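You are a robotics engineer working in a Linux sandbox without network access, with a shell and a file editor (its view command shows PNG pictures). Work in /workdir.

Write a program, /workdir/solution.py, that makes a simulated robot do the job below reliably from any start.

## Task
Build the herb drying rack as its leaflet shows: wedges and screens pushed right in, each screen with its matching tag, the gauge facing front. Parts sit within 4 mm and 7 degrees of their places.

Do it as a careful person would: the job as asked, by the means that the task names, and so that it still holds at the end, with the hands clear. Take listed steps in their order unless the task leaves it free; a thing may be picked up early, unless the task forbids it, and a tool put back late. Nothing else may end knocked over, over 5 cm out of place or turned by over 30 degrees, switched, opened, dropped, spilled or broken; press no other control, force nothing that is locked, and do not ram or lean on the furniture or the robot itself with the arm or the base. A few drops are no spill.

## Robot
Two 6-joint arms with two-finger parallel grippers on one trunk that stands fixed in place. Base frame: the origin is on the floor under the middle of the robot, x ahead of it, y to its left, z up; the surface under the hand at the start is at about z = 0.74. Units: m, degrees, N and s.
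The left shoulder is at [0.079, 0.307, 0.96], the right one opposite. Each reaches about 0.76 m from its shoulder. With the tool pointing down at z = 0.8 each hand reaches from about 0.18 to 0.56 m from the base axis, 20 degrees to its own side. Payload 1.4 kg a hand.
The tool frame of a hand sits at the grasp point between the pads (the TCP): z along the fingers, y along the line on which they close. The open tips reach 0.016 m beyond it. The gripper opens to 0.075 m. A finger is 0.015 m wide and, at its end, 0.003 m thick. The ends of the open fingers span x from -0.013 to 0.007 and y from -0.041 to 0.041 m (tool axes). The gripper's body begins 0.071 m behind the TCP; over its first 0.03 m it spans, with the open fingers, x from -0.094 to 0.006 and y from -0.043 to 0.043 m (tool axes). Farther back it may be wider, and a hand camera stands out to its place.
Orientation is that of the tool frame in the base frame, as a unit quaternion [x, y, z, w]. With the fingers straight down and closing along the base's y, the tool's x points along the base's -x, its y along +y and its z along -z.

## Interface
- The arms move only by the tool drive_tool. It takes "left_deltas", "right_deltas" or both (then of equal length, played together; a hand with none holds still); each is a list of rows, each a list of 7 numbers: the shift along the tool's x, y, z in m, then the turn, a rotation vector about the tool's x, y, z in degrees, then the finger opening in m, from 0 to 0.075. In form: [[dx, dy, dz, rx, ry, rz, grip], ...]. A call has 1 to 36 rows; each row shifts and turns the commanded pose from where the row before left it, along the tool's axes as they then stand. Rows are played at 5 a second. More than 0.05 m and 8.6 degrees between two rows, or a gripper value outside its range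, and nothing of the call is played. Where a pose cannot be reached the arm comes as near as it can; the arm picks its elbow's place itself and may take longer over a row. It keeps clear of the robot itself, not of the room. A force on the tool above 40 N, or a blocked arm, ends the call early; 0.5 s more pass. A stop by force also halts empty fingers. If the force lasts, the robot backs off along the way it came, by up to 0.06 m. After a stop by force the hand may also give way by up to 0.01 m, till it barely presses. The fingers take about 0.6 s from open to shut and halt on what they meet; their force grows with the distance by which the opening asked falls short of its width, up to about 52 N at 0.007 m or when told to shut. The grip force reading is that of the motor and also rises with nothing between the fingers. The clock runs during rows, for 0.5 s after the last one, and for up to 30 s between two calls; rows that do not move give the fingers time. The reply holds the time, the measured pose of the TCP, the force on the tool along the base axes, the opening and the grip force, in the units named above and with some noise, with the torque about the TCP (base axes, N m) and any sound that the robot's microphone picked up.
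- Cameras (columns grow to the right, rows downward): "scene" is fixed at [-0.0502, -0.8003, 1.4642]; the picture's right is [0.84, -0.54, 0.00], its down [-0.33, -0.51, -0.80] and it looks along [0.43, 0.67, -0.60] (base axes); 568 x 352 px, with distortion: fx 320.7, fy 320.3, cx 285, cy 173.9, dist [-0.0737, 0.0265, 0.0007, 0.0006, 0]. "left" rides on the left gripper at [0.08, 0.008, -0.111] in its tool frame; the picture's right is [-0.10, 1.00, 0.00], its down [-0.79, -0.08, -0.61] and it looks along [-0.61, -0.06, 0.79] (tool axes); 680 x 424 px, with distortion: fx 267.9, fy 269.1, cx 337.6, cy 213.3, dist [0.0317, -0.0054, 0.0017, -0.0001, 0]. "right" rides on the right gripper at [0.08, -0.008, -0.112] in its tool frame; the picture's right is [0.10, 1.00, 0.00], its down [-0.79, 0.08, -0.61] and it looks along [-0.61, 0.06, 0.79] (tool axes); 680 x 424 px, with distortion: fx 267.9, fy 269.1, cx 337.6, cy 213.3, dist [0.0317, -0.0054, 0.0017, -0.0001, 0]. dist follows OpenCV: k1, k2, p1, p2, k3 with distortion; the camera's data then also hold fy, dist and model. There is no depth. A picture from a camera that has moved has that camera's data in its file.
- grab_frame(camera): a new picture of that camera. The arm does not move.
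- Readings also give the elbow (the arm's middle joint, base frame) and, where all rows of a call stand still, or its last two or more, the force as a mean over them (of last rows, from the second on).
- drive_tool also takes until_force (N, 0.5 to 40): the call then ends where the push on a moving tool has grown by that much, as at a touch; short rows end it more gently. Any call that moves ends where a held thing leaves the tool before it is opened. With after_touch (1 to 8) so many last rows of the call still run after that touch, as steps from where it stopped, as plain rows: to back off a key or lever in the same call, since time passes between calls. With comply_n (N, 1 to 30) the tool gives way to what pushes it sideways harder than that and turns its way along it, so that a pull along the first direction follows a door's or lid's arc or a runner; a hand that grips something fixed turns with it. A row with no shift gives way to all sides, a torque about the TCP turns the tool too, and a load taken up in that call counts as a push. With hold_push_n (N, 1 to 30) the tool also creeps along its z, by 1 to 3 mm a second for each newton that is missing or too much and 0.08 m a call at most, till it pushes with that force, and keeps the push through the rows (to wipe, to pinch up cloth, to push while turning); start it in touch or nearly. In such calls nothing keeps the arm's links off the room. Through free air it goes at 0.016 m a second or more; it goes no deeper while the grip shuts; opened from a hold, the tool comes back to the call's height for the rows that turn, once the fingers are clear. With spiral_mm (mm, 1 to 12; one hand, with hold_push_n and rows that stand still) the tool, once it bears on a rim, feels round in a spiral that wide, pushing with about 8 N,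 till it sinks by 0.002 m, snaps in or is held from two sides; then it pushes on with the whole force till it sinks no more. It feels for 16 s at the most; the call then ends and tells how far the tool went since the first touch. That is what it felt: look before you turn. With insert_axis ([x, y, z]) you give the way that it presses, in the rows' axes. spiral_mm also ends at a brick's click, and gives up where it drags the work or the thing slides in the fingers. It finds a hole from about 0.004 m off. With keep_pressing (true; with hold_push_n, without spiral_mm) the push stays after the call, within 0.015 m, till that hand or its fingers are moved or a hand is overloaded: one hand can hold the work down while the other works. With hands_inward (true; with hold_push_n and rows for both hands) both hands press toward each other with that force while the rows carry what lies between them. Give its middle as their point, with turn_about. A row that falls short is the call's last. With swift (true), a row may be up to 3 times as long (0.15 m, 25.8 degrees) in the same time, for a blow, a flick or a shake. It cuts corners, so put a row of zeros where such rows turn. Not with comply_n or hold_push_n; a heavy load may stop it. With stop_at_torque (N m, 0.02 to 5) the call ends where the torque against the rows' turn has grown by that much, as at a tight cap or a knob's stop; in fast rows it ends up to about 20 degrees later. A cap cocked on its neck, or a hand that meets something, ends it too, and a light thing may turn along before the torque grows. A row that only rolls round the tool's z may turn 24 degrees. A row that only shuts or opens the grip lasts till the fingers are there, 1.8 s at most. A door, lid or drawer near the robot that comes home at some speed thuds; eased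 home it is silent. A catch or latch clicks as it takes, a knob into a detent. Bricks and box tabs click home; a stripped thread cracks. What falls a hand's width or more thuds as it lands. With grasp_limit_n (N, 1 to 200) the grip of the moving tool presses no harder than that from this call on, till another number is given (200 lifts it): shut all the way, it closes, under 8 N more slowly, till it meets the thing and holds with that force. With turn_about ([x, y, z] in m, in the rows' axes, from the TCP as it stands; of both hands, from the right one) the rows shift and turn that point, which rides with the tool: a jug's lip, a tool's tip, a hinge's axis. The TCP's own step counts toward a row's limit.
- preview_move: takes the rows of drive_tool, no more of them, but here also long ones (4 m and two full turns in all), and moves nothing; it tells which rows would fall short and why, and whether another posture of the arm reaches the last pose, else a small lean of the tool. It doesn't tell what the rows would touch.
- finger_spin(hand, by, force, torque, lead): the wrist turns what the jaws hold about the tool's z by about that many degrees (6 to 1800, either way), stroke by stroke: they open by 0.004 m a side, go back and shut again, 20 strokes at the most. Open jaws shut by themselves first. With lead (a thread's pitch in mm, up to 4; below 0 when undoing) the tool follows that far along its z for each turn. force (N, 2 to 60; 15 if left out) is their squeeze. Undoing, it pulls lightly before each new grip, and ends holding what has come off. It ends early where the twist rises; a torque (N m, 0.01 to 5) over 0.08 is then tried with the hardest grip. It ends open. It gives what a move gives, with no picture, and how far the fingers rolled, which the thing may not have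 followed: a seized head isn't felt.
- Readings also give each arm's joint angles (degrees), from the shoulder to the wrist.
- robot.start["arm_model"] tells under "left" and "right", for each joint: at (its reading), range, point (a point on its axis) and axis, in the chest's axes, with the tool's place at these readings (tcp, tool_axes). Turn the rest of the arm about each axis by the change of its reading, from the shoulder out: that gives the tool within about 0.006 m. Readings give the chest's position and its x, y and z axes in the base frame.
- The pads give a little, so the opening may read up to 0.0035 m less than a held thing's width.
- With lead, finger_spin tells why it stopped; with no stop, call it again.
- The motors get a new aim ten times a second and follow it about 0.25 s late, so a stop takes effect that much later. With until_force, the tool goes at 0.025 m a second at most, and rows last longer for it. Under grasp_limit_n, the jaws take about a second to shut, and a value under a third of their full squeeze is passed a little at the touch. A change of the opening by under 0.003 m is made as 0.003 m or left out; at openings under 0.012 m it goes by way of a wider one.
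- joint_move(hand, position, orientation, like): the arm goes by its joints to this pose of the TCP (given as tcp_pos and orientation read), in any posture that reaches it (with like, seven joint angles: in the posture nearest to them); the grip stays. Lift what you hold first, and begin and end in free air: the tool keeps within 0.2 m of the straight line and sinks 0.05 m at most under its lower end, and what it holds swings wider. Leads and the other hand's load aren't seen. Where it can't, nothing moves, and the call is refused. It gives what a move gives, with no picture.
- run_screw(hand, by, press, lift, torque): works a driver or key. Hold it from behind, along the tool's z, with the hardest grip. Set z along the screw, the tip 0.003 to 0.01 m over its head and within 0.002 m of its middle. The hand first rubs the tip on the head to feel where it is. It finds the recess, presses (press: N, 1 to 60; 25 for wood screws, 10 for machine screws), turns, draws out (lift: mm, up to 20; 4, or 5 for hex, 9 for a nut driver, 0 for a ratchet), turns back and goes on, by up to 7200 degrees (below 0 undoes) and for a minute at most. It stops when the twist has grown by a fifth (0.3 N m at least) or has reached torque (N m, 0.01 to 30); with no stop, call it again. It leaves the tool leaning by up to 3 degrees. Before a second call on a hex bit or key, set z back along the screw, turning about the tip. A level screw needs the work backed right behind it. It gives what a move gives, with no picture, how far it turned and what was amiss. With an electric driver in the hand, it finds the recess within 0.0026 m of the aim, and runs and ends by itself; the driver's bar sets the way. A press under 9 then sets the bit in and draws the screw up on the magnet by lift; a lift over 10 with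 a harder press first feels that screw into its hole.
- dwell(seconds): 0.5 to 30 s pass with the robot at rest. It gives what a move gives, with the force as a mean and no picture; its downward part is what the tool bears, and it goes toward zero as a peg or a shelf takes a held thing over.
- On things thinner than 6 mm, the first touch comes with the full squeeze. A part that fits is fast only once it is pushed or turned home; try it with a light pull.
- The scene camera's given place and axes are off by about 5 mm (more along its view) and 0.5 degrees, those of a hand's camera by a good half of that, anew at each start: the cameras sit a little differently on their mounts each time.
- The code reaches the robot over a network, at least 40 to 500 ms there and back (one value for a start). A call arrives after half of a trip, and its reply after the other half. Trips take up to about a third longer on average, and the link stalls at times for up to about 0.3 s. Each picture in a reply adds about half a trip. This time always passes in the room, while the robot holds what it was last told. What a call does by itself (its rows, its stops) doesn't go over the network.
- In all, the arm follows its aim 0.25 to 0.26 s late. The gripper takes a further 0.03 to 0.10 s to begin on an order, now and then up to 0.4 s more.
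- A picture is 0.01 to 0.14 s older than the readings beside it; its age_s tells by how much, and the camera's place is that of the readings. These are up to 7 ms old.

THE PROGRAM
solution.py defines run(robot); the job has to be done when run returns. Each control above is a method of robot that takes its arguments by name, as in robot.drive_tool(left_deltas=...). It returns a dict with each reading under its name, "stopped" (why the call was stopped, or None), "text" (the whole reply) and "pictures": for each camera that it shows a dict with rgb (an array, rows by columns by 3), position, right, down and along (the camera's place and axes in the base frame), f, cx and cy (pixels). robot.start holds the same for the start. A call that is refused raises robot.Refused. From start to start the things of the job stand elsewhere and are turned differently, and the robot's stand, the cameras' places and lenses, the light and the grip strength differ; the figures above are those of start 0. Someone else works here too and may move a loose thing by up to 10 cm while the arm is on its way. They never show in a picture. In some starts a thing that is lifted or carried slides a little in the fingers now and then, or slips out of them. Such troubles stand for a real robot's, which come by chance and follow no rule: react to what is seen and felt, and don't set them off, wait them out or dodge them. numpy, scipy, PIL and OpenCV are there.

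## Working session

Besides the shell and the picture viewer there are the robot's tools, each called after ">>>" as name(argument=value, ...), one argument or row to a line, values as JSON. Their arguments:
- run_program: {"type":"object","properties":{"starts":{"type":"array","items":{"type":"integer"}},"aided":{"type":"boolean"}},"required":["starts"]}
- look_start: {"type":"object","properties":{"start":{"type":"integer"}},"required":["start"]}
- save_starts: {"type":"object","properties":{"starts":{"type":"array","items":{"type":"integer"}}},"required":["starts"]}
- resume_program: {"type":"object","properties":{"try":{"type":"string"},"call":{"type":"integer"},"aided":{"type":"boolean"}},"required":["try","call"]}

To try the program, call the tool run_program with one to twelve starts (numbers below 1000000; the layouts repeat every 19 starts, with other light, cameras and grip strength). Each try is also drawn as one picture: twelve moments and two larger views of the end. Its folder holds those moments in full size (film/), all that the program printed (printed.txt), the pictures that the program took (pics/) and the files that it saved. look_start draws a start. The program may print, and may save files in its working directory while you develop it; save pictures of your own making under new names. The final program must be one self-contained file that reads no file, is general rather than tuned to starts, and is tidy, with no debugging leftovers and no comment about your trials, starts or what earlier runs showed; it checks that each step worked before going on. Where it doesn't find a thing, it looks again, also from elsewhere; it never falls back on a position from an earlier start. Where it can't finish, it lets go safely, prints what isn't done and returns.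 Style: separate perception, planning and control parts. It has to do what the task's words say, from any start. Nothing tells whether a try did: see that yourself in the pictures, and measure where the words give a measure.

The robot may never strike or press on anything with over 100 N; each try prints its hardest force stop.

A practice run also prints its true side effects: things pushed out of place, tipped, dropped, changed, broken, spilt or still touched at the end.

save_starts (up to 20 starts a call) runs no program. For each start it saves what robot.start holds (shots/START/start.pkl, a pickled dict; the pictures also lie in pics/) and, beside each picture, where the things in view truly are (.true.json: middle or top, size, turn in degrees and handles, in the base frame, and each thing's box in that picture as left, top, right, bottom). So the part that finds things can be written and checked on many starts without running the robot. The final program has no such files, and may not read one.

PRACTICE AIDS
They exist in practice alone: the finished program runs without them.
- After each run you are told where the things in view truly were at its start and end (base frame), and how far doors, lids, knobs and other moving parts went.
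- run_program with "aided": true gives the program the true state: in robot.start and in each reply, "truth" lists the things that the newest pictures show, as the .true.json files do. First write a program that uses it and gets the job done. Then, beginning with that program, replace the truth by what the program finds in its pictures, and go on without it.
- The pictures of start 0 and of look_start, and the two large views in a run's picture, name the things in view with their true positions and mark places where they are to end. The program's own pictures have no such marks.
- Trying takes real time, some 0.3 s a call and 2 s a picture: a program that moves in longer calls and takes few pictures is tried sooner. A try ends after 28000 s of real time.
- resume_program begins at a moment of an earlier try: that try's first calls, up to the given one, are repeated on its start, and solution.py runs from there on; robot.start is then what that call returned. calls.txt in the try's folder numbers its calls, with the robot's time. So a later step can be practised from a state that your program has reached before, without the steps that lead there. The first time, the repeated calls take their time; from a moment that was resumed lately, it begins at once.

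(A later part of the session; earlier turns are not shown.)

```bash
cd /workdir; cat src/50_space.py src/60_control.py
```

```text
# ==================================================================================================
# Planning: clearances and paths
# ==================================================================================================

AMPLE = 40 * MM             # clearances are not told apart beyond this
TRAVEL_CLEARANCE = 15 * MM
TRAVEL_HEIGHT = 45 * MM
TRAVEL_ROOM = 2 * DEG
SELF_CLEARANCE = 15 * MM
STEEPEST_TRAY = 20 * DEG

# The surroundings, with a margin for how they vary: in the board's frame the table, the wall on the
# left and the other things on the right, then the leaning leaflet; in the robot's frame its stand.
TABLE = np.array([block((-260, 900), 3000, (-200, -BOARD_THICKNESS))[0], block(3000, (570, 900), 3000)[0],
                  block((-200, 300), (-900, -590), (-50, 22))[0]])
LEAFLET = shift_mm(200, -45, -BOARD_THICKNESS) @ turn(Y, 33 * DEG), np.array([block((0, 200), (-850, 300), (0, 340))[0]])
UNEXPLORED = np.array([block((-230, 260), 1100, (-50, 60))[0]])
STAND = np.array([block((-100, 175), 860, (775, 848))[0], block((-200, 40), 140, (0, 2000))[0]])

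FINGER_SLACK = np.clip(-FINGER_POINTS[:, 2] * 0.03, 0, None)
MOVING_SPHERES = SPHERE_LINKS >= 2
ROOT_SPHERES = np.flatnonzero(SPHERE_LINKS <= 1)
HAND_SPHERES = np.flatnonzero(SPHERE_LINKS == 6)
HAND_OUTLINE = np.vstack([box_corners(HAND_BODY), both_fingers(finger_corners(FINGER_SECTIONS), 10 * MM)])


def hand_spheres(opening):
    """Centres and radii, in the tool's axes, that cover a hand."""
    spheres = ARM_SPHERES[6]
    return (np.vstack([both_fingers(FINGER_POINTS, opening), spheres[:, :3]]),
            np.concatenate([FINGER_SLACK, FINGER_SLACK, spheres[:, 3]]))


def coarse_spheres(arm, joints, opening, load=None):
    """A few spheres that cover an arm, its fingers and what they hold, for each row of joints."""
    links = arm.links_at(joints)
    fingers = both_fingers(np.array([[0, 2, 6], [-8, 5, -14], [-5, 10, -40], [-35, 10, -40], [-70, 12, -58]]) * MM, opening)
    radii = np.tile(np.array([13, 20, 22, 24, 28]) * MM, 2)
    if load is not None:
        fingers = np.vstack([fingers, transform(load.value, load.shape.probes[::4])])
        radii = np.pad(radii, (0, len(fingers) - len(radii)), constant_values=3 * MM)
    centres = np.concatenate([sphere_centres(links), transform(links[..., 6, :, :], fingers)], -2)
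    return centres, np.broadcast_to(np.concatenate([SPHERE_RADII, radii]), centres.shape[:-1])


class Solids:
    """Boxes at their poses, and the clearance of groups of spheres from them."""

    def __init__(self, placed):
        self.items = []
        for pose, boxes in placed:
            corners = transform(pose, box_corners(boxes))
            self.items.append((invert(pose), boxes, corners.min(0), corners.max(0)))

    def clearance(self, centres, radii, limit=AMPLE):
        """centres is groups x spheres x 3; the result has one number, up to a limit, for each group."""
        result = np.full(len(centres), limit)
        lows, highs = centres - radii[:, None], centres + radii[:, None]
        group_lows, group_highs = lows.min(1), highs.max(1)
        for back, boxes, low, high in self.items:
            groups = np.flatnonzero(((group_lows < high + result[:, None]) & (group_highs > low - result[:, None])).all(1))
            reach = result[groups, None]
            near = lows[groups, :, 2] < high[2] + reach
            for axis in (0, 1):
                near &= (lows[groups, :, axis] < high[axis] + reach) & (highs[groups, :, axis] > low[axis] - reach)
            rows, spheres = np.nonzero(near)
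            distances = box_distance(transform(back, centres[groups[rows], spheres]), boxes).min(1) - radii[spheres]
            np.minimum.at(result, groups[rows], distances)
        return result


def sphere_gaps(centres, radii, others, other_radii):
    """The least gap between each group of spheres and other spheres, which may be fixed."""
    squares = ((centres ** 2).sum(-1)[..., None] + (others ** 2).sum(-1)[..., None, :]
               - 2 * centres @ np.swapaxes(others, -1, -2))
    return (np.sqrt(np.maximum(squares, 0)) - radii[..., None] - other_radii).min((-1, -2))


class Space:
    """The room that an arm has.  `moved` maps bodies to other poses than their own, or to None to
    leave them out; `other_joints` are postures of the other arm to keep clear of, if not its own."""

    def __init__(self, world, arm, moved=None, other_joints=None):
        self.arm, self.load = arm, world.load_of(arm)
        other = world.other_arm(arm)
        other_load = None if other_joints is None else world.load_of(other)
        poses = {body: body.pose for body in world.bodies if body.known and body not in (self.load, other_load)}
        poses.update(moved or {})
        placed = [(pose, body.shape.boxes) for body, pose in poses.items() if pose is not None]
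        placed += [(np.eye(4), UNEXPLORED)] * world.searching
        self.solids = Solids([(np.eye(4), TABLE), *placed, LEAFLET, (world.robot.pose, STAND)])
        other_joints = other.joints[None] if other_joints is None else np.reshape(other_joints, (-1, 6))
        centres, radii = coarse_spheres(other, other_joints, other.opening, other_load)
        self.others = centres.reshape(-1, 3), radii.ravel()

    def apart(self, joints):
        """The least clearance from the other arm in any of some postures."""
        return sphere_gaps(*coarse_spheres(self.arm, joints, FULL_OPENING, self.load), *self.others).min() - SELF_CLEARANCE

    def clearance(self, joints, opening, load=None, limit=AMPLE):
        """For each row of joints, the least gap of the arm, and of a load given as points in the
        tool's axes, to anything else."""
        links = self.arm.links_at(joints)
        points, radii = hand_spheres(opening)
        if load is not None:
            points, radii = np.vstack([points, load]), np.pad(radii, (0, len(load)))
        arm_centres = sphere_centres(links)
        between = MOVING_SPHERES & (SPHERE_LINKS < 6)
        centres = np.concatenate([transform(links[:, 6], points), arm_centres[:, between]], 1)
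        radii = np.concatenate([radii, SPHERE_RADII[between]])
        gaps = [self.solids.clearance(centres, radii, limit)]
        bulk = np.flatnonzero((radii > 5 * MM) | (np.arange(len(radii)) % 9 == 0))
        gaps.append(sphere_gaps(arm_centres[:, HAND_SPHERES], SPHERE_RADII[HAND_SPHERES],
                                arm_centres[:, ROOT_SPHERES], SPHERE_RADII[ROOT_SPHERES]))
        if len(self.others[0]):
            gaps.append(sphere_gaps(centres[:, bulk], radii[bulk], *self.others) - SELF_CLEARANCE)
            gaps.append(sphere_gaps(arm_centres, SPHERE_RADII, *self.others) - SELF_CLEARANCE)
        return np.min(gaps, 0)


def cheapest_route(weights, most_legs=5):
    """The nodes on the cheapest way from node 0 to node 1."""
    costs, sources = weights[0], []
    for _ in range(most_legs - 1):
        totals = costs[:, None] + weights
        sources.append(totals.argmin(0))
        costs = totals.min(0)
    route = [1]
    for previous in reversed(sources):
        route.insert(0, previous[route[0]])
    return [node for node, _ in itertools.groupby([0, *route])] if np.isfinite(costs[1]) else None


def free_route(nodes, blockage, most_checks):
    """A short way along straight legs from node 0 to node 1, or None.  blockage(i, j) gives a point
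    at which a leg is blocked, if any; legs that pass near such points are tried last."""
    lengths = length(nodes[:, None] - nodes)
    weights, checked = (lengths ** 1.15 + 0.02) * (1 - np.eye(len(nodes))), np.zeros(lengths.shape, bool)
    for _ in range(most_checks):
        route = cheapest_route(weights)
        leg = route and next((leg for leg in zip(route, route[1:]) if not checked[leg]), None)
        if leg is None:
            return route
        checked[leg], point = True, blockage(*leg)
        if point is not None:
            away = length(nodes - point)
            weights += ~checked * 0.1 * np.exp((lengths ** 2 - (away[:, None] + away) ** 2) / 0.1 ** 2)
            weights[leg] = np.inf
    return None


JOINT_LEVERS = np.array([0.5, 0.5, 0.45, 0.28, 0.2, 0.12])


def joint_line(start, end, spacing):
    count = 1 + int(length((end - start) * JOINT_LEVERS) / spacing)
    return np.linspace(start, end, count + 1)


def plan_path(world, arm, goal, opening, space=None):
    """Closely spaced joint rows from where an arm is to a goal, with the clearance at each, or None."""
    space, start, part, rng = space or Space(world, arm), arm.joints, world.load_of(arm), world.rng
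    load = None if part is None else transform(part.value, part.shape.probes)
    ends, outline = np.array([start, goal]), HAND_OUTLINE if part is None else np.vstack([HAND_OUTLINE, load])
    end_gaps, end_rooms = space.clearance(ends, opening, load), joint_room(ends)

    def allowed(joints):
        away = length((joints[:, None] - ends) * JOINT_LEVERS)
        needed = np.minimum((end_gaps - 0.7 * MM - 0.1 * np.minimum(away, 0.01) + 0.15 * np.maximum(away - 0.02, 0)).min(1),
                            TRAVEL_CLEARANCE)
        good = joint_room(joints) >= min(TRAVEL_ROOM, end_rooms.min() - 0.01 * DEG)
        poses = arm.links_at(np.vstack([joints, ends]))[:, 6]
        heights = transform(poses, outline)[..., 2].min(1)
        good &= heights[:-2] >= np.minimum((heights[-2:] - 4 * MM + 0.3 * np.maximum(away - 0.03, 0)).min(1), TRAVEL_HEIGHT)
        if part is not None and part.kind.level:
            uprights = (poses @ part.value)[:, 2, 2]
            good &= uprights[:-2] >= min(np.cos(STEEPEST_TRAY), uprights[-2:].min() - 0.02)
        if good.any():
            good[good] = space.clearance(joints[good], opening, load) >= needed[good]
        return good

    def blockage(i, j):
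        line = joint_line(nodes[i], nodes[j], 6 * MM)
        for rows in (line[2::6], line):
            blocked = rows[~allowed(rows)]
            if len(blocked):
                return blocked[len(blocked) // 2] * JOINT_LEVERS
        return None

    tools = arm.links_at(ends)[:, 6]
    escapes = np.array([shifted(tool, distance * way) for tool in tools for way in (Z, -X, -tool[:3, 2])
                        for distance in (0.02, 0.045, 0.08)])
    for count in (0, 60, 200, 400):
        fractions = np.clip(rng.uniform(-0.4, 1.4, count), 0, 1)
        scale = rng.choice([0.03, 0.07, 0.14, 0.24], (count, 1))
        vias = shifted(blend(*tools, fractions), scale * (rng.normal(0, 0.6, (count, 3)) + (-0.3, 0, 0.7)))
        vias[:, :3, :3] = turn(Z, rng.normal(0, 2 * scale[:, 0]))[:, :3, :3] @ vias[:, :3, :3]
        loose = start + fractions[:, None] * (goal - start) + 0.6 * scale * rng.normal(size=(count, 6)) / JOINT_LEVERS
        vias = np.vstack([arm.joints_for(escapes), arm.joints_for(vias), loose[::2]])
        nodes = np.vstack([ends, vias[allowed(vias)]])
        path = free_route(nodes * JOINT_LEVERS, blockage, 12 + count // 2)
        if path is not None:
            rows = np.vstack([start, *(joint_line(nodes[i], nodes[j], 3 * MM)[1:] for i, j in zip(path, path[1:]))])
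            return rows, space.clearance(rows, opening, load)
    return None


def parking_postures(world, arm, postures):
    """Raised postures of an arm, those first that best keep out of the way of the other arm's postures."""
    rng, count = world.rng, 200
    side = np.sign(ARM_ROOTS[arm.side][1, 3])
    places = rng.uniform((0.18, 0.1, 0.98), (0.36, 0.6, 1.15), (count, 3)) * (1, side, 1)
    tools = aimed_tool(places, side * rng.uniform(-20, 50, count) * DEG, rng.uniform(5, 60, count) * DEG)
    joints = arm.joints_for(world.robot.pose @ tools)
    good = joint_room(joints) > 2 * TRAVEL_ROOM
    good &= Space(world, arm, other_joints=postures).clearance(joints, arm.opening) > 0.7 * AMPLE
    others = world.other_arm(arm).links_at(postures)[:, 6, :3, 3]
    apart = length(transform(world.robot.pose, places[good])[:, None] - others).min(1)
    return joints[good][np.argsort(0.2 * length((joints[good] - arm.joints) * JOINT_LEVERS) - np.minimum(apart, 0.45))]


# ==================================================================================================
# Control.  The joints act like springs between their commands and their angles, so a load is carried
# and a push is made by commanding the joints ahead of where they are meant to be.
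# ==================================================================================================

JOINT_STIFFNESS = np.array([80, 80, 80, 10, 10, 10])        # newton metres for each radian
LARGEST_TRIM = np.array([0.8, 0.8, 0.8, 2, 2, 2]) * DEG
TRIM_GAINS = (0.8, 0.55, 0.45, 0.4, 0.4, 0.4, 0.4, 0.4)
LARGEST_TRAIL = 14 * MM
NO_FORCE_LIMIT = 200
ROWS_PER_CALL = 36
FASTEST_ROW = 35 * MM
FASTEST_LOADED_ROW = 20 * MM
LARGEST_ROW_TURN = 7 * DEG


class Setback(Exception):
    """A step did not go as planned; it may be tried again."""


def commanded_pose(arm, joints):
    """The pose, in the robot's frame, that is read at these joint angles."""
    return ARM_ROOTS[arm.side] @ tool_pose(joints)


def pushing_lead(arm, joints, point, force):
    """How far commands must be ahead for a point in the tool's axes to push with a force in the board's."""
    links, force = link_poses(joints), force @ arm.parent.pose[:3, :3]
    moment = np.cross(place_of(links[..., 6, :, :], point), force)
    twists = joint_twists(links)
    return (twists[..., :3] @ force + (twists[..., 3:] @ moment[..., None])[..., 0]) / JOINT_STIFFNESS


def paced(poses, gaps, fastest):
    """The indices that thin closely spaced poses to rows, which are the shorter the less clearance there is."""
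    shifts, angles = gap_between(poses[:-1], poses[1:])
    travelled = np.cumsum(shifts + 0.1 * angles)
    near = np.array([gaps[max(0, i - 8):i + 10].min() for i in range(len(shifts))])
    steps = np.clip(np.minimum(0.8 * near, 6 * MM + 0.6 * np.minimum(travelled, travelled[-1] - travelled)), 4 * MM, fastest)
    indices, filled = [], 0.0
    for index, share in enumerate(np.maximum((shifts + 0.1 * angles) / steps, angles / LARGEST_ROW_TURN)):
        if filled + share > 1 and filled > 0:
            indices.append(index)
            filled = 0.0
        filled += share
    return [*indices, len(poses) - 1]


class Orders:
    """What an arm was last told: the joint angles that it is meant to have, by how much its commands
    are ahead of them, the share of that which makes up for friction, and the opening.  After a stop
    the commanded pose is in doubt till it has been set anew."""

    def __init__(self, joints):
        self.opening, self.in_doubt = FULL_OPENING, False
        self.restart(joints)

    def restart(self, joints):
        self.aim, self.lead, self.trim = joints, np.zeros(6), np.zeros(6)


class Rig:
    """The robot's controls, kept in step with the estimate."""

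    def __init__(self, robot, world):
        self.robot, self.world = robot, world
        self.orders = {arm: Orders(arm.joints) for arm in world.arms}

    def _take(self, reply):
        for arm in self.world.arms:
            if arm.side + "_tcp_pos" in reply:
                self.world.estimate.arm_moved(arm, read_joints(reply, arm.side))
                arm.opening = max(reply[arm.side + "_grip_width"], 0.0)

    def drive(self, arm, aims, leads, still=0, **options):
        """Plays rows of joint angles and leads, followed by some rows that stand still."""
        orders = self.orders[arm]
        poses = [commanded_pose(arm, orders.aim + orders.lead)]
        for pose in commanded_pose(arm, aims + leads):
            shift, angle = gap_between(poses[-1], pose)
            count = 1 + int(max(shift / FASTEST_ROW, angle / LARGEST_ROW_TURN) / 1.15)
            poses.extend(blend(poses[-1], pose, np.arange(1, count + 1) / count))
        poses = np.array(poses + poses[-1:] * still)
        twists = pose_twist(invert(poses[:-1]) @ poses[1:]) / (1, 1, 1, DEG, DEG, DEG)
        rows = [[*twist, orders.opening] for twist in twists.round(6).tolist()]
        for first in range(0, len(rows), ROWS_PER_CALL):
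            try:
                reply = self.robot.drive_tool(**{arm.side + "_deltas": rows[first:first + ROWS_PER_CALL]}, **options)
            except self.robot.Refused as refusal:
                reply = {"stopped": f"refused, {refusal}"}
            self._take(reply)
            trouble = reply["stopped"] or ("out of reach" in reply["text"] and "out of reach")
            if trouble:
                for each in self.world.arms:
                    self.orders[each].restart(each.joints)
                    self.orders[each].in_doubt = True
                raise Setback(f"the {arm.side} arm was stopped: {trouble}")
        orders.aim, orders.lead = aims[-1], leads[-1]

    def renew_command(self, arm):
        orders = self.orders[arm]
        pose, orders.in_doubt = commanded_pose(arm, orders.aim + orders.lead), False
        with suppress(self.robot.Refused):
            self._take(self.robot.joint_move(hand=arm.side, position=pose[:3, 3].tolist(),
                                             orientation=Rotation.from_matrix(pose[:3, :3]).as_quat().tolist()))

    def pause(self):
        self._take(self.robot.dwell(seconds=1.0))

    def set_fingers(self, arm, opening):
        orders, opening = self.orders[arm], float(np.clip(opening, 0, FULL_OPENING))
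        if abs(opening - orders.opening) > 0.5 * MM:
            orders.opening = opening
            self.drive(arm, orders.aim[None], orders.lead[None], 2)

    def shut_fingers(self, arm, force=NO_FORCE_LIMIT):
        orders = self.orders[arm]
        orders.opening = 0.0
        self.drive(arm, orders.aim[None], orders.lead[None], 4, grasp_limit_n=force)

    def carrying_lead(self, arm, joints):
        part = self.world.load_of(arm)
        if part is None:
            return np.zeros_like(joints)
        return pushing_lead(arm, joints, place_of(part.value, part.shape.mass_centre), part.kind.weight * Z)

    def follow(self, arm, tools, push=None, still=0):
        """Takes the tool through true poses, one for each row.  A push, given as a point in the tool's
        axes and a force, builds up on the way."""
        orders, aims = self.orders[arm], arm.joints_for(tools)
        if joint_room(aims).min() < min(joint_room(orders.aim), 0) - 2 * DEG:
            raise Setback(f"the {arm.side} arm can't reach that far")
        lead = orders.trim + self.carrying_lead(arm, aims[-1]) + (pushing_lead(arm, aims[-1], *push) if push else 0)
        self.drive(arm, aims, np.linspace(orders.lead, lead, len(aims) + 1)[1:], still)

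    def glide(self, arm, tool, push=None, step=4 * MM, rows=1, still=0):
        """Moves the tool straight to a true pose, in at least some number of rows."""
        start = arm.links_at(self.orders[arm].aim)[6]
        shift, angle = gap_between(start, tool)
        count = max(rows, 1 + int(max(shift / step, angle / (LARGEST_ROW_TURN / 2))))
        self.follow(arm, blend(start, tool, np.arange(1, count + 1) / count), push, still)

    def settle(self, arm, tool, points, tolerance, free_way=0 * Z):
        """Goes to a pose, and trims the commands till points that ride with the tool are near their
        places.  Along a free way they need be only a third as near."""
        orders = self.orders[arm]
        self.glide(arm, tool)
        for gain in TRIM_GAINS:
            errors = transform(arm.pose, points) - transform(tool, points)
            if length(errors - 2 / 3 * np.outer(errors @ free_way, free_way)).max() < tolerance:
                return
            orders.trim = np.clip(orders.trim + gain * (orders.aim - arm.joints), -LARGEST_TRIM, LARGEST_TRIM)
            self.glide(arm, tool)
        if length(transform(arm.pose, points) - transform(tool, points)).max() > tolerance + 5 * MM:
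            raise Setback(f"the {arm.side} hand doesn't get to its place")

    def stir(self, arm, tool, push, radius):
        """Keeps up a push while the tool circles across it, ever wider and then back to the middle."""
        radii = radius * np.interp(np.arange(36), (0, 29, 35), (0.2, 1, 0))
        angles = np.arange(36) * 40 * DEG + self.world.rng.uniform(0, 2 * np.pi)
        offsets = np.column_stack([np.cos(angles), np.sin(angles), 0 * angles]) @ aligning(Z, unit(push[1])).T
        self.follow(arm, shifted(tool, radii[:, None] * offsets), push)

    def relax(self, arm):
        """Takes the commands back to where the joints are, so that the hand stays put when it lets go."""
        orders = self.orders[arm]
        orders.trim = np.zeros(6)
        self.drive(arm, np.linspace(orders.aim, arm.joints, 4)[1:], np.linspace(orders.lead, orders.trim, 4)[1:])

    def try_travel(self, arm, goal):
        """Goes to a posture if there is a free way to it as things stand."""
        path, orders = plan_path(self.world, arm, goal, arm.opening), self.orders[arm]
        if path is not None:
            if orders.in_doubt:
                self.renew_command(arm)
            fastest = FASTEST_LOADED_ROW if self.world.load_of(arm) else FASTEST_ROW
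            aims = path[0][paced(tool_pose(path[0]), path[1], fastest)]
            orders.trim = np.zeros(6)
            self.drive(arm, aims, self.carrying_lead(arm, aims), 1)
            if gap_between(tool_pose(arm.joints), tool_pose(goal))[0] > LARGEST_TRAIL:
                orders.restart(arm.joints)
                orders.in_doubt = True
                raise Setback(f"the {arm.side} arm has not arrived")
        return path is not None

    def park(self, arm, postures):
        """Takes an arm out of the way of some postures of the other one."""
        postures = np.vstack([postures, self.world.other_arm(arm).joints])
        if not any(self.try_travel(arm, goal) for goal in parking_postures(self.world, arm, postures)[:4]):
            raise Setback(f"the {arm.side} arm can't make way")

    def rise(self, arm):
        if arm.pose[2, 3] < 100 * MM:
            self.park(arm, NO_POSTURES)

    def travel(self, arm, goal, later=()):
        """Goes to a posture.  The other arm, if it holds nothing, makes way for it and for postures to
        be taken later."""
        postures, other = np.vstack([goal, *later]), self.world.other_arm(arm)
        idle = self.world.load_of(other) is None
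        if (idle and Space(self.world, arm).apart(postures) < TRAVEL_CLEARANCE) or not self.try_travel(arm, goal):
            if idle:
                self.park(other, postures)
            if not self.try_travel(arm, goal):
                raise Setback(f"there is no free way for the {arm.side} arm")

    def picture(self, arm):
        return self.world.picture(arm, self.robot.grab_frame(camera=arm.side)["pictures"][arm.side]["rgb"])
```

```bash
cd /workdir; cat src/70_scout.py src/54_views.py
```

```text
# ==================================================================================================
# Task: looking round
# ==================================================================================================

# Poses for the first pictures, in the robot's frame: y of the left and of the right hand, and pitch.
LOOKOUTS = ((0.14, -0.2, 12), (0.05, -0.28, 20), (0.22, -0.1, 11), (0.1, -0.24, 28))
SCAN_HEIGHT = 110 * MM
CLOSE_HEIGHT = 80 * MM


class Scout:
    """Moves the hand cameras to find things and to measure them."""

    def __init__(self, rig):
        self.rig, self.world = rig, rig.world

    def look(self, arm):
        picture = self.rig.picture(arm)
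        self.world.fuse(picture)
        return picture

    def sees(self, arm, part):
        picture = self.look(arm)
        return picture.matched and picture.fits[part].score > LIKELY_THERE

    def take_view(self, spaces, foci, distances, worth, lowest=0.0, shunned=()):
        """Moves a camera to the best view that can be reached, and returns its arm."""
        for _ in range(3):
            for arm, joints in ranked_views(self.world, spaces, foci, distances, worth, lowest, shunned)[:3]:
                if self.rig.try_travel(arm, joints):
                    return arm
            distances, shunned = (distances[0], 1.3 * distances[1]), shunned[1:]
        raise Setback("there is no place to look from")

    def both_spaces(self):
        return {arm: Space(self.world, arm) for arm in self.world.arms if self.world.load_of(arm) is None}

    def find_board(self):
        """Looks at the board from high up, till both cameras agree with one place for it."""
        world, first_belief = self.world, self.world.estimate.belief()
        for *sideways, pitch in LOOKOUTS:
            world.estimate.restore(first_belief)
            goals = [solve_joints(invert(ARM_ROOTS[arm.side]) @ aimed_tool((0.3, y, 1.05), 0.0, pitch * DEG))
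                     for arm, y in zip(world.arms, sideways)]
            for arm, goal in [*zip(world.arms, goals)] * 2:
                if length(goal - arm.joints) > 3 * DEG:
                    self.rig.try_travel(arm, goal)
            pictures = [self.look(arm) for arm in world.arms]
            if all(p.matched and p.fits[world.board].edges > 0.5 and p.fits[world.base].edges > 0.4 for p in pictures):
                return pictures
        raise Setback("the work board was not found")

    def scan(self, near=None, reach=0.15):
        """Pictures that together show the work area, or the reach around a point, from above."""
        world = self.world
        grid = area_grid(20 * MM)
        points = np.column_stack([grid, Ground(world, None, 0.0 if near is None else near[2]).under(grid) + 5 * MM])
        needs = np.where(near_board(world, grid), 1.0, 0.3) if near is None else np.maximum(1 - length(grid - near[:2]) / reach, 0)
        whole, pictures = needs.sum(), []
        while len(pictures) < 2 or (len(pictures) < 9 and needs.sum() > 0.25 * whole):
            foci = points[world.rng.choice(len(points), 200, p=needs ** 2 / (needs ** 2).sum())]
            arm = self.take_view(self.both_spaces(), foci, (0.26, 0.36), covering_worth(points, needs), SCAN_HEIGHT)
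            pictures.append(self.look(arm))
            needs = needs * (1 - 0.8 * sharpness(Sight(world, arm), arm.camera.pose, points))
        return [picture for picture in pictures if picture.matched]

    def view_of(self, part, shunned=(), arms=None):
        """Moves a camera to where it can best measure a part that lies somewhere; returns its arm."""
        world = self.world
        question = point_rows(transform(part.pose, box_corners(part.shape.bounds))) @ part.jacobian(world.estimate.size)
        worth = measuring_worth(world, [part, world.board, world.base], question)
        spaces = {arm: space for arm, space in self.both_spaces().items() if arms is None or arm in arms}
        return self.take_view(spaces, part.centre, np.array([0.15, 0.2]) + part.shape.radius / 2, worth, CLOSE_HEIGHT, shunned)

    def examine(self, part, pose, pictures):
        """Looks closely where a part is supposed to lie, and takes it as known if it is seen there."""
        close = []
        while len(close) < 4:
            self.world.estimate.reset(part, None, pose, LYING_ASKEW)
            part.known = True
            arm = self.view_of(part, [picture.pose[:3, 3] for picture in close])
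            part.known = False
            close.append(self.look(arm))
            fit = best_place(self.world, part, close, pictures, part.centre)
            pose, enough = part.pose, len(close) >= 1 + part.shape.small
            if fit.edges < HARDLY_THERE or (enough and fit.score > SURELY_THERE):
                break
        part.known = fit.edges > HARDLY_THERE and fit.score > LIKELY_THERE
        return part.known

    def find(self, part, pictures, near=None, reach=0.15):
        """Tries the likeliest places for a part that some pictures suggest."""
        part.known = False
        centres = [near] if near is None or near[2] < 50 * MM else [near, near * (1, 1, 0)]
        places = [place for centre in centres if pictures for place in lying_places(self.world, part, pictures, centre, reach)]
        places.sort(key=lambda place: -place[1])
        return any(self.examine(part, pose, pictures) for pose, _, _ in distinct_places(places, 2, 50 * MM))

    def search(self, part):
        """Looks for a part that isn't where it was thought to be, in ever wider circles."""
        near = part.lost_at
        for arm in self.world.arms:
            self.rig.rise(arm)
        self.world.searching = True
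        try:
            for reach in (0.13, 0.25, None, None) if near is not None else (None, None, None):
                centre = near if reach else None
                if self.find(part, self.scan(centre, reach), centre, reach):
                    return
        finally:
            self.world.searching = False
        raise Setback(f"the {part.name} was not found")

    def inspect(self, part, most_views=3):
        """Measures how a part lies in its seat; returns whether it was seen there."""
        world, eyes, holders = self.world, [], self.world.holders_of(part.seat)
        while len(eyes) < most_views:
            rows = point_rows(transform(part.pose, box_corners(part.shape.bounds)))
            worth = measuring_worth(world, {part, *holders, world.base}, rows @ world.estimate.relative_jacobian(part, holders[0]))
            arm = self.take_view(self.both_spaces(), part.centre, np.array([0.14, 0.2]) + part.shape.radius / 2, worth, shunned=eyes)
            if self.sees(arm, part):
                return True
            eyes.append(arm.camera.pose[:3, 3])
        return False

    def survey(self):
        """Finds the board and as many of the parts as show up."""
        world = self.world
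        pictures = self.find_board()
        for name, poses in HOLDER_POSES.items():
            parts = [part for part in world.parts if part.name == name]
            for part, pose in zip(parts, poses) if len(parts) == len(poses) else ():
                world.estimate.reset(part, None, pose, IN_HOLDER)
                part.known = True
        pictures += self.scan()
        for _ in range(3):
            missing = [part for part in world.parts if not part.known]
            missing.sort(key=lambda part: -np.prod(np.ptp(part.shape.corners, axis=0)))
            if all([self.find(part, pictures) for part in missing]):
                break
            pictures = self.scan()
        world.searching = False


# ==================================================================================================
# Planning: where to take pictures from
# ==================================================================================================

VIEW_ROOM = 4 * DEG
VIEW_CLEARANCE = 18 * MM
VIEWS_COMPARED = 24
AMPLE_EXTENT = 250          # pixels of edges by which a thing is known for sure


def point_rows(points):
    """How points shift with a twist about the origin: three rows for each point."""
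    return np.vstack([np.hstack([np.eye(3), np.cross(np.eye(3), point).T]) for point in points])


def view_postures(world, arm, space, foci, distances, lowest, shunned):
    """Random free postures whose camera has one of the foci in view, from none of the shunned directions."""
    rng, count = world.rng, 1500
    focus = foci[rng.integers(len(foci), size=count)]
    outward = focus - arm.parent.pose[:3, 3]
    tools = aimed_tool(np.zeros(3), np.arctan2(outward[:, 1], outward[:, 0]) + rng.normal(0, 50 * DEG, count),
                       rng.uniform(-25, 95, count) * DEG, rng.normal(0, 40 * DEG, count))
    rays = unit(world.lenses[arm].rays(rng.uniform((190, 60), (490, 200), (count, 2))))
    in_tool = transform(arm.camera.value, rays * rng.uniform(*distances, (count, 1)))
    tools[:, :3, 3] = focus - (tools[:, :3, :3] @ in_tool[..., None])[..., 0]
    joints, eyes = arm.joints_for(tools), place_of(tools, arm.camera.value[:3, 3])
    good = (joint_room(joints) > VIEW_ROOM) & (np.minimum(tools[:, 2, 3], eyes[:, 2]) > lowest)
    for eye in shunned:
        good &= (unit(eyes - focus) * unit(eye - focus)).sum(1) < np.cos(25 * DEG)
    joints = joints[good][:12 * VIEWS_COMPARED]
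    return joints[space.clearance(joints, arm.opening) > VIEW_CLEARANCE][:VIEWS_COMPARED] if len(joints) else joints


def ranked_views(world, spaces, foci, distances, worth, lowest=0.0, shunned=()):
    """Pairs of an arm and its joints, the most worthwhile first; `spaces` has the room of each arm
    that may move, and worth(arm, sight) rates an arm as it stands."""
    views = []
    for arm, space in spaces.items():
        sight, present = Sight(world, arm), arm.joints
        for joints in view_postures(world, arm, space, np.reshape(foci, (-1, 3)), distances, lowest, shunned):
            arm.joints = joints
            views.append((worth(arm, sight) * np.exp(-0.25 * length((joints - present) * JOINT_LEVERS)), arm, joints))
            arm.joints = present
    return [(arm, joints) for value, arm, joints in sorted(views, key=lambda view: -view[0]) if value > 0]


def measuring_worth(world, bodies, question):
    """Rates a view by how much it would sharpen some quantities, given as rows over the unknowns."""
    estimate = world.estimate
    before = np.trace(question @ estimate.covariance @ question.T)

    def worth(arm, sight):
        camera, information = arm.camera.pose, np.zeros((estimate.size, estimate.size))
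        for body in bodies:
            few = body.shape.sketch[0][0]
            edges = sight.visible(camera, body, few).moved(body.pose)
            if len(edges) >= 8:
                _, _, rows, across, along = edge_geometry(sight.lens, camera, edges)
                share = len(body.shape.edges) / len(few)
                weights = edge_weights(0.3 * share, edges.labels, across, along * body.shape.spacing)
                weights *= min(share * along.sum() * body.shape.spacing / AMPLE_EXTENT, 1) ** 3
                jacobian = estimate.relative_jacobian(body, arm.camera)
                information += jacobian.T @ (edge_information(sight.lens, camera, edges, rows, weights) @ rows) @ jacobian
        return np.log(before / np.trace(question @ estimate.narrowed(information) @ question.T))

    return worth


def sharpness(sight, camera, points):
    """From 0 to 1, how well a camera shows small things at points on the ground."""
    offsets = camera[:3, 3] - points
    return sight.sees(camera, points) * np.minimum(0.3 / length(offsets), 1) ** 2 * np.clip(1.5 * unit(offsets)[:, 2], 0, 1)


def covering_worth(points, needs):
    """Rates a view by how much it shows of ground that needs looking at."""
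    return lambda arm, sight: needs @ sharpness(sight, arm.camera.pose, points)
```

```bash
cd /workdir; cat src/44_world.py
```

```text
# ==================================================================================================
# Perception: fitting the estimate to pictures
# ==================================================================================================

USUAL_BOARD = shift_mm(445, -40, 752)
BOARD_SPREAD = spread((60, 90, 1), (0.02, 0.02, 5))
SEARCH_ABOVE = 2.5          # pixels of doubt from which edges are no longer matched without a search
EDGE_SIGMAS = (2.5, 2, 1.6, 1.3, 1, 1, 0.8, 0.8)
SURELY_THERE, LIKELY_THERE, HARDLY_THERE = 0.85, 0.6, 0.3
GOOD_FIT = 0.35
GOOD_PICTURE = 0.4
TELLING_EXTENT = 120        # pixels of edges, fewer of which can't tell one pose from another
FRESH_GRIP = spread((1.5, 0.5, 1.5), (0.5, 2.5, 0.5))
LIGHT_GRIP = spread((1.2, 0.5, 1.2), (0.5, 0.7, 0.5))
RACK_SHIFT = spread((8, 8, 0), (0, 0, 4))
HEAVY_SLIDE = spread((7, 0.2, 7), (0.2, 12, 0.2))
LIGHT_SLIDE = spread((7, 0.2, 7), (0.2, 2, 0.2))


def read_tool(reply, side):
    return make_pose(reply[side + "_tcp_pos"], Rotation.from_quat(reply[side + "_orientation"]).as_matrix())


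def read_joints(reply, side):
    return solve_joints(invert(ARM_ROOTS[side]) @ read_tool(reply, side))


def hand_hulls(opening):
    """The faces of convex solids that cover a hand's fingers and body."""
    fingers = [(hull + opening / 2 * Y) * (1, side, 1) for hull in FINGER_HULLS for side in (1, -1)]
    return [np.unique(ConvexHull(points).equations.round(6), axis=0) - (0, 0, 0, 0.7 * MM)
            for points in [box_corners(HAND_BODY), *fingers]]


@dataclass
class Fit:
    """How a body's expected look agrees with a picture; extent is its visible edges in pixels."""
    edges: float
    colour: float
    extent: float

    @property
    def score(self):
        return min(self.edges + max(0.4 * self.colour, 0.25 * self.colour), 2 * self.edges)

    @staticmethod
    def joined(fits):
        extent = sum(fit.extent for fit in fits)
        edges, colour = sum(np.array([fit.edges, fit.colour]) * fit.extent for fit in fits) / max(extent, 1)
        return Fit(edges, colour, extent)


class Sight:
    """Everything that can hide something from an arm's camera, as it stands at one moment."""

    def __init__(self, world, arm):
        self.lens, self.mount = world.lenses[arm], arm.camera.value
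        self.bodies = [(body.shape, invert(body.pose)) for body in world.bodies if body.known]
        other = world.other_arm(arm)
        self.own_hulls, self.other_hulls = hand_hulls(arm.opening), hand_hulls(other.opening)
        self.other_tool = other.pose
        behind_hand = (SPHERE_LINKS != 6) | (SPHERE_RADII != HAND_BODY_SPHERE)
        self.spheres = sphere_centres(other.links_at(other.joints))[behind_hand], SPHERE_RADII[behind_hand]

    def behind_arms(self, camera, points):
        hidden = spheres_hide(camera[:3, 3], points, *self.spheres)
        for tool, hulls in ((camera @ invert(self.mount), self.own_hulls), (self.other_tool, self.other_hulls)):
            eye, local = place_of(invert(tool), camera[:3, 3]), transform(invert(tool), points)
            for planes in hulls:
                hidden |= hull_hides(eye, local, planes)
        return hidden

    def behind_bodies(self, camera, points):
        points, hidden = points + 1.5 * MM * unit(camera[:3, 3] - points), np.zeros(len(points), bool)
        for shape, back in self.bodies:
            eye, local = place_of(back, camera[:3, 3]), transform(back, points)
            near = boxes_hide(eye, local, shape.bounds) & ~hidden
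            hidden[near] = boxes_hide(eye, local[near], shape.boxes)
        return hidden

    def sees(self, camera, points, free=None):
        """Which points are in view; a picture's free pixels may stand in for the arms."""
        local = transform(invert(camera), points)
        seen = self.lens.shows(local)
        if seen.any():
            seen[seen] = ~self.behind_arms(camera, points[seen]) if free is None else free.take(self.lens.cells(local[seen]))
            seen[seen] = ~self.behind_bodies(camera, points[seen])
        return seen

    def visible(self, camera, body, samples, free=None):
        return samples[self.sees(camera, transform(body.pose, samples.lifted()), free)]

    def hidden_sketch(self, camera, body):
        return [self.behind_bodies(camera, transform(body.pose, samples.lifted())) for samples, _ in body.shape.sketch]

    def free_pixels(self, camera):
        lens = self.lens
        grid = np.stack(np.meshgrid(np.arange(1.5, lens.width, 4), np.arange(1.5, lens.height, 4)), -1)
        hidden = self.behind_arms(camera, transform(camera, lens.rays(grid).reshape(-1, 3))).reshape(grid.shape[:2])
        hidden = cv2.resize(hidden.astype(np.uint8), (lens.width, lens.height), interpolation=cv2.INTER_NEAREST)
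        return lens.usable & (hidden == 0)


class World:
    """What is believed about the robot and the things, and how pictures improve that."""

    def __init__(self, start):
        self.estimate = Estimate()
        self.rng = np.random.default_rng(0)
        self.robot = self.estimate.add(Frame(None, invert(USUAL_BOARD)), np.zeros(6))
        self.estimate.loosen(self.robot, BOARD_SPREAD, np.eye(4))
        self.arms, self.lenses = [Arm(side, self.robot) for side in SIDES], {}
        for arm in self.arms:
            data = start["pictures"][arm.side]
            axes = Rotation.from_matrix(np.column_stack([data["right"], data["down"], data["along"]])).as_matrix()
            arm.camera.value = invert(read_tool(start, arm.side)) @ make_pose(data["position"], axes)
            arm.joints = read_joints(start, arm.side)
            self.estimate.add(arm.parent, ROOT_ERROR_SPREAD)
            self.estimate.add(arm, JOINT_ERROR_SPREAD)
            self.estimate.add(arm.camera, CAMERA_ERROR_SPREAD)
            self.lenses[arm] = Lens(data)
        self.board = Body("work board", board_shape())
        self.bodies = [self.board]
        self.base = self.add(Body("rack base", base_shape(), None, BASE_PLACE), spread((0.7, 0.7, 0.1), (0, 0, 0.2)))
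        self.searching = True           # whether there may be parts in places that aren't known
        self.disturbed = False          # whether the rack has been touched
        self.seats = leaflet_seats()
        self.parts = [self.add(Part(seat.kind), np.zeros(6)) for seat in self.seats]

    def add(self, body, spreads):
        self.bodies.append(body)
        return self.estimate.add(body, spreads)

    def lose(self, part):
        """Takes a part, and all that it holds, to be no longer where it was."""
        for other in self.held_by(part):
            self.lose(other)
        if part.seat is not None:
            part.seat.part, part.seat.done = None, False
        part.value, part.lost_at = part.pose, part.centre
        part.parent, part.seat, part.known = None, None, False

    def holders_of(self, seat):
        return [holder.part for holder in seat.holders] or [self.base]

    def held_by(self, part):
        return [other for other in self.parts if other.seat is not None and part.seat in other.seat.holders]

    def other_arm(self, arm):
        return next(other for other in self.arms if other is not arm)

    def load_of(self, arm):
        return next((body for body in self.bodies if body.parent is arm), None)

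    @property
    def rack(self):
        return [self.base, *(part for part in self.parts if part.seat and not part.held)]

    def sway_modes(self):
        """The groups of seated parts that lean together, each with the change of all unknowns for a radian."""
        seated = self.rack[1:]
        frames = [part for part in seated if not part.seat.holders]
        for group in [seated] if len(seated) > len(frames) else [[frame] for frame in frames]:
            mode = np.zeros(self.estimate.size)
            for part in (part for part in group if len(part.seat.holders) != 1):
                _, y, z = part.pose[:3, 3]
                twist = (0, SWAY_PIVOT, -y, 1, 0, 0) if part in frames else (0, SWAY_PIVOT - z, 0, 0, 0, 0)
                mode[part.slot] = adjoint(invert(part.pose)) @ (twist - part.jacobian(len(mode)) @ mode)
            yield group, mode

    def doubt_seating(self, part, distance):
        """Allows for a part having moved in its seat, above all along its way."""
        self.estimate.loosen(part, distance * np.pad(np.abs(part.kind.way) + 0.1, (0, 3), constant_values=1.3), part.pose)

    def touch_rack(self):
        """Allows for the rack, and what slides in it, having been moved a little."""
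        self.disturbed = True
        self.estimate.loosen(self.base, 0.05 * RACK_SHIFT, self.base.pose)
        for part in self.rack[1:]:
            self.doubt_seating(part, 0.5 * MM * (part.kind.way[2] == 0))
        for _, mode in self.sway_modes():
            self.estimate.covariance += (0.2 * DEG) ** 2 * np.outer(mode, mode)

    def picture(self, arm, rgb):
        return Picture(rgb, self.lenses[arm], arm, Sight(self, arm).free_pixels(arm.camera.pose))

    def fit_of(self, picture, body, sight=None):
        sight, camera = sight or Sight(self, picture.arm), picture.pose
        edges, faces = (sight.visible(camera, body, samples, picture.free).moved(body.pose)
                        for samples in (body.shape.edges, body.shape.sketch[1][0]))
        if len(edges) < 8:
            return Fit(0.0, 0.0, 0.0)
        _, normals, _, _, along = edge_geometry(picture.lens, camera, edges)
        bins = direction_bins(normals[:, 0], normals[:, 1])
        evidence = picture.edge_evidence(bins, transform(invert(camera), edges.points), 1)
        colour = sum(picture.paint_evidence(paint, transform(invert(camera), faces.points[faces.labels == paint]), 1).sum()
                     for paint in np.unique(faces.labels))
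        return Fit(evidence @ along / along.sum(), colour / max(len(faces), 5), along.sum() * body.shape.spacing)

    def _doubt(self, arm, edges, covariance):
        """By how many pixels edges may lie from where they are expected, at one standard deviation."""
        rows = edge_geometry(self.lenses[arm], arm.camera.pose, edges)[2]
        return float(np.sqrt(np.percentile(((rows @ covariance) * rows).sum(1), 80)))

    def _search(self, picture, sight, bodies, covariance, doubt):
        """The move, in the board's frame, that best lays a rigid group of bodies on a picture."""
        picture.pose, axes = picture.arm.camera.pose, make_pose(bodies[0].centre)
        mapping = adjoint(invert(axes))
        root = np.linalg.cholesky(mapping @ covariance @ mapping.T + 1e-12 * np.eye(6))
        placed = [(body.shape, invert(axes) @ body.pose, sight.hidden_sketch(picture.pose, body)) for body in bodies]
        gain = 400 if bodies[0] is self.board else 50 / bodies[0].shape.radius

        def score(rows, sigma):
            changes = axes @ twist_pose(rows @ root.T)
            fit = sum(match_scores(shape, changes @ pose, picture, sigma, hidden) * shape.radius for shape, pose, hidden in placed)
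            return gain * fit - 0.5 * (rows ** 2).sum(1)

        coarsest = max(doubt, 5) if bodies[0] is self.board else 5
        sigmas = [sigma for sigma in (16, 8, 4, 2) if sigma < coarsest for _ in range(4)]
        samples = self.rng.normal(size=(int(np.clip(500 * doubt, 2000, 8000)), 6))
        best = climb_peaks(score, samples, np.full(6, 0.8), sigmas + [2, 2], self.rng, 2 * len(sigmas) - 4)[0][0]
        return axes @ twist_pose(root @ best) @ invert(axes)

    def _rough_fit(self, picture, sight, bodies, values, correction, forced):
        """Searches for a group of bodies, led by the first, if its place in the picture is in doubt;
        returns the new correction."""
        arm, estimate, frame = picture.arm, self.estimate, bodies[0]
        edges = [sight.visible(arm.camera.pose, body, body.shape.sketch[0][0]).moved(body.pose) for body in bodies]
        bodies, edges = [b for b, e in zip(bodies, edges) if len(e) > 15 or b is self.board], Samples.joined(edges)
        if not bodies or len(edges) < 15:
            return correction
        unknowns = slice(0, estimate.size) if frame is self.board else frame.slot
        prior = estimate.covariance[unknowns, unknowns]
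        jacobian = estimate.relative_jacobian(frame, arm.camera)[:, unknowns]
        covariance = jacobian @ prior @ jacobian.T
        doubt = self._doubt(arm, edges, covariance)
        if doubt < SEARCH_ABOVE and not forced:
            return correction
        change = self._search(picture, sight, bodies, covariance * (4 if forced else 1), doubt)
        wanted, correction = invert(arm.camera.pose) @ change @ frame.pose, correction.copy()
        for _ in range(4):
            jacobian = estimate.relative_jacobian(frame, arm.camera, frame.pose)[:, unknowns]
            missing = pose_twist(invert(frame.pose) @ arm.camera.pose @ wanted) + jacobian @ correction[unknowns]
            correction[unknowns] = prior @ jacobian.T @ np.linalg.solve(jacobian @ prior @ jacobian.T + 1e-10 * np.eye(6), missing)
            estimate.apply(values, correction)
        return correction

    def _fit_edges(self, picture, bodies, forced):
        """Moves all unknowns to where the bodies' edges lie on the picture's; returns their covariance."""
        arm, estimate = picture.arm, self.estimate
        values, correction, sight = estimate.values(), np.zeros(estimate.size), Sight(self, arm)
        for body in bodies:
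            group = [b for b in bodies if not b.held] if body is self.board else [body]
            correction = self._rough_fit(picture, sight, group, values, correction, forced and body is self.board)
        for step, sigma in enumerate(EDGE_SIGMAS):
            if step % 4 == 0:
                sight = Sight(self, arm)
                seen = [(body, sight.visible(arm.camera.pose, body, body.shape.edges)) for body in bodies]
            information, pull = np.zeros((estimate.size, estimate.size)), np.zeros(estimate.size)
            for body, edges in seen:
                if len(edges) >= 8:
                    matrix, vector = edge_equations(picture, arm.camera.pose, body, edges, sigma)
                    jacobian = estimate.relative_jacobian(body, arm.camera)
                    information += jacobian.T @ matrix @ jacobian
                    pull += jacobian.T @ vector
            covariance = estimate.narrowed(information)
            correction = covariance @ (pull + information @ correction)
            estimate.apply(values, correction)
        picture.pose = arm.camera.pose
        return covariance

    def _match(self, picture):
        """Fits the estimate to a picture.  Bodies that aren't where they were thought to be are left
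        out.  Sets picture.fits, and returns whether the picture could be matched at all."""
        values, bodies = self.estimate.values(), [body for body in self.bodies if body.known]
        forced = False
        for _ in range(4):
            covariance = self._fit_edges(picture, bodies, forced)
            sight = Sight(self, picture.arm)
            fits = {body: self.fit_of(picture, body, sight) for body in bodies}
            picture.fits.update(fits)
            matched = Fit.joined(fits.values()).edges > GOOD_PICTURE
            astray = [body for body in bodies[1:] if fits[body].extent and fits[body].score < GOOD_FIT]
            if matched and not astray:
                self.estimate.covariance = covariance
                return True
            self.estimate.apply(values, np.zeros(self.estimate.size))
            if forced and not matched and not astray:
                break
            if matched or forced:
                bodies = [body for body in bodies if body not in astray]
            forced = not matched
        picture.pose = picture.arm.camera.pose
        return False

    def _mode_scores(self, picture, group, modes):
        """Rates rows of amounts of some changes of the unknowns by how well a group of bodies then fits a picture."""
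        sight = Sight(self, picture.arm)
        placed = [(body.shape, body.pose, modes @ body.jacobian(self.estimate.size).T, sight.hidden_sketch(picture.pose, body))
                  for body in group]
        return lambda rows, sigma: sum(shape.radius * match_scores(shape, twist_pose(rows @ twists) @ pose, picture, sigma, hidden)
                                       for shape, pose, twists, hidden in placed)

    def _follow_sway(self, picture):
        """Leans the seated parts to where a picture shows them."""
        angles = np.linspace(-5, 5, 81) * DEG
        for group, mode in self.sway_modes():
            angle = angles[np.argmax(self._mode_scores(picture, group, mode[None])(angles[:, None], 2) - 0.1 * np.abs(angles))]
            self.estimate.apply(self.estimate.values(), angle * mode)
            self.estimate.covariance += (0.1 * DEG + min(abs(angle), 0.3 * DEG)) ** 2 * np.outer(mode, mode)

    def _follow_rack(self, picture):
        """Slides the base over the board to where a picture shows the rack."""
        modes = np.vstack([(np.eye(self.estimate.size)[self.base.slot] * RACK_SHIFT[:, None])[RACK_SHIFT > 0],
                           *(2 * DEG * mode for _, mode in self.sway_modes())])
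        fit = self._mode_scores(picture, [body for body in self.rack if not body.shape.small], modes)
        samples = self.rng.normal(size=(6000, len(modes))) * self.rng.choice([0.3, 1], (6000, len(modes)))
        rows, _ = climb_peaks(lambda rows, sigma: fit(rows, sigma) - 0.002 * length(rows), samples, np.full(len(modes), 0.4),
                              [8, 4, 4, 4, 2, 2, 2, 2], self.rng, 8)
        self.estimate.apply(self.estimate.values(), rows[0] @ modes)
        self.estimate.covariance += 0.1 ** 2 * modes.T @ modes

    def _slid_value(self, picture, part):
        """A pose between the fingers that looks unlike a held part's own and explains a picture clearly better, or None."""
        def values(rows):
            return PAD @ twist_pose(rows * slide) @ invert(PAD) @ part.value

        def score(rows, sigma):
            oddness = 0.01 * length(rows) + 0.01 * np.abs((rows * slide)[:, :3] @ sight) / MM
            return match_scores(part.shape, part.parent.pose @ values(rows), picture, sigma) - oddness

        def pixels(value):
            return picture.lens.pixels(transform(invert(picture.arm.camera.value) @ value, part.shape.probes))

        sight, slide = unit((PAD - picture.arm.camera.value)[:3, 3]), LIGHT_SLIDE if part.shape.small else HEAVY_SLIDE
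        samples = self.rng.normal(size=(30000, 6)) * self.rng.choice([0.3, 1], (30000, 6))
        rows, scores = climb_peaks(score, samples, np.array([0.3, 2, 0.3, 2, 0.2, 2]), [4, 2, 2, 2, 2, 2, 2], self.rng, 16)
        unlike = np.percentile(length(pixels(values(rows[0])) - pixels(part.value)), 70) > SEARCH_ABOVE
        return values(rows[0]) if unlike and scores[0] > score(np.zeros((1, 6)), 2)[0] + 0.06 else None

    def doubt_depth(self, part):
        """Allows for a held part having slid toward its own hand's camera or away from it, which that can't see."""
        sight = make_pose(part.centre, aligning(Z, unit(part.centre - part.parent.camera.pose[:3, 3])))
        self.estimate.loosen(part, spread((0, 0, 4 if part.shape.small else 1), 0), sight)

    def _reconsider(self, picture, belief, change, bodies, least):
        """Matches a picture anew after a change to the belief before it, and keeps that if some bodies fit clearly better."""
        former = self.estimate.belief(), picture.matched, dict(picture.fits)
        self.estimate.restore(belief)
        picture.pose = picture.arm.camera.pose
        change()
        changed = self.estimate.belief()
        picture.matched = self._match(picture)
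        before, after = (Fit.joined([fits[body] for body in bodies]).score for fits in (former[2], picture.fits))
        if after > max(before + 0.05, least):
            return changed
        self.estimate.restore(former[0])
        picture.pose, picture.matched, picture.fits = picture.arm.camera.pose, *former[1:]
        return belief

    def fuse(self, picture):
        """Improves the estimate with a new picture, which may show that the rack has moved or that a held part has slid."""
        self._follow_sway(picture)
        belief, held = self.estimate.belief(), self.load_of(picture.arm)
        picture.matched = self._match(picture)
        rack = [picture.fits[body] for body in self.rack if picture.fits[body].extent > 300]
        if self.disturbed and rack and (not picture.matched or min(fit.score for fit in rack) < LIKELY_THERE):
            belief = self._reconsider(picture, belief, lambda: self._follow_rack(picture), list(picture.fits), 0.0)
        value = None if held is None or 0 < picture.fits[held].extent < TELLING_EXTENT else self._slid_value(picture, held)
        if value is not None:
            self._reconsider(picture, belief, lambda: self.estimate.reset(held, held.parent, value, FRESH_GRIP, held.parent.pose @ PAD),
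                             [held], LIKELY_THERE)

    def lay_on(self, pictures, part, pose, spreads):
        """Takes a part to lie near a pose, fits it to earlier pictures, and returns how well they show it."""
        axes, row, information = make_pose(place_of(pose, part.shape.centre)), np.zeros(6), np.eye(6)
        root = adjoint(axes) * spreads
        part.parent, part.value, part.known = None, pose, True
        sight = Sight(self, self.arms[0])
        seen = [(picture, sight.visible(picture.pose, part, part.shape.edges, picture.free)) for picture in pictures]
        for sigma in EDGE_SIGMAS:
            information, pull = np.eye(6), -row
            for picture, edges in seen:
                if len(edges) >= 8:
                    matrix, vector = edge_equations(picture, picture.pose, part, edges, sigma)
                    information, pull = information + root.T @ matrix @ root, pull + root.T @ vector
            row = row + np.linalg.solve(information, pull)
            part.value = axes @ twist_pose(spreads * row) @ invert(axes) @ pose
        self.estimate.reset(part, None, part.value, spreads * np.minimum(0.3 + 2 * np.sqrt(np.diag(np.linalg.inv(information))), 1), axes)
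        sight = Sight(self, self.arms[0])
        return Fit.joined([self.fit_of(picture, part, sight) for picture in pictures])
```

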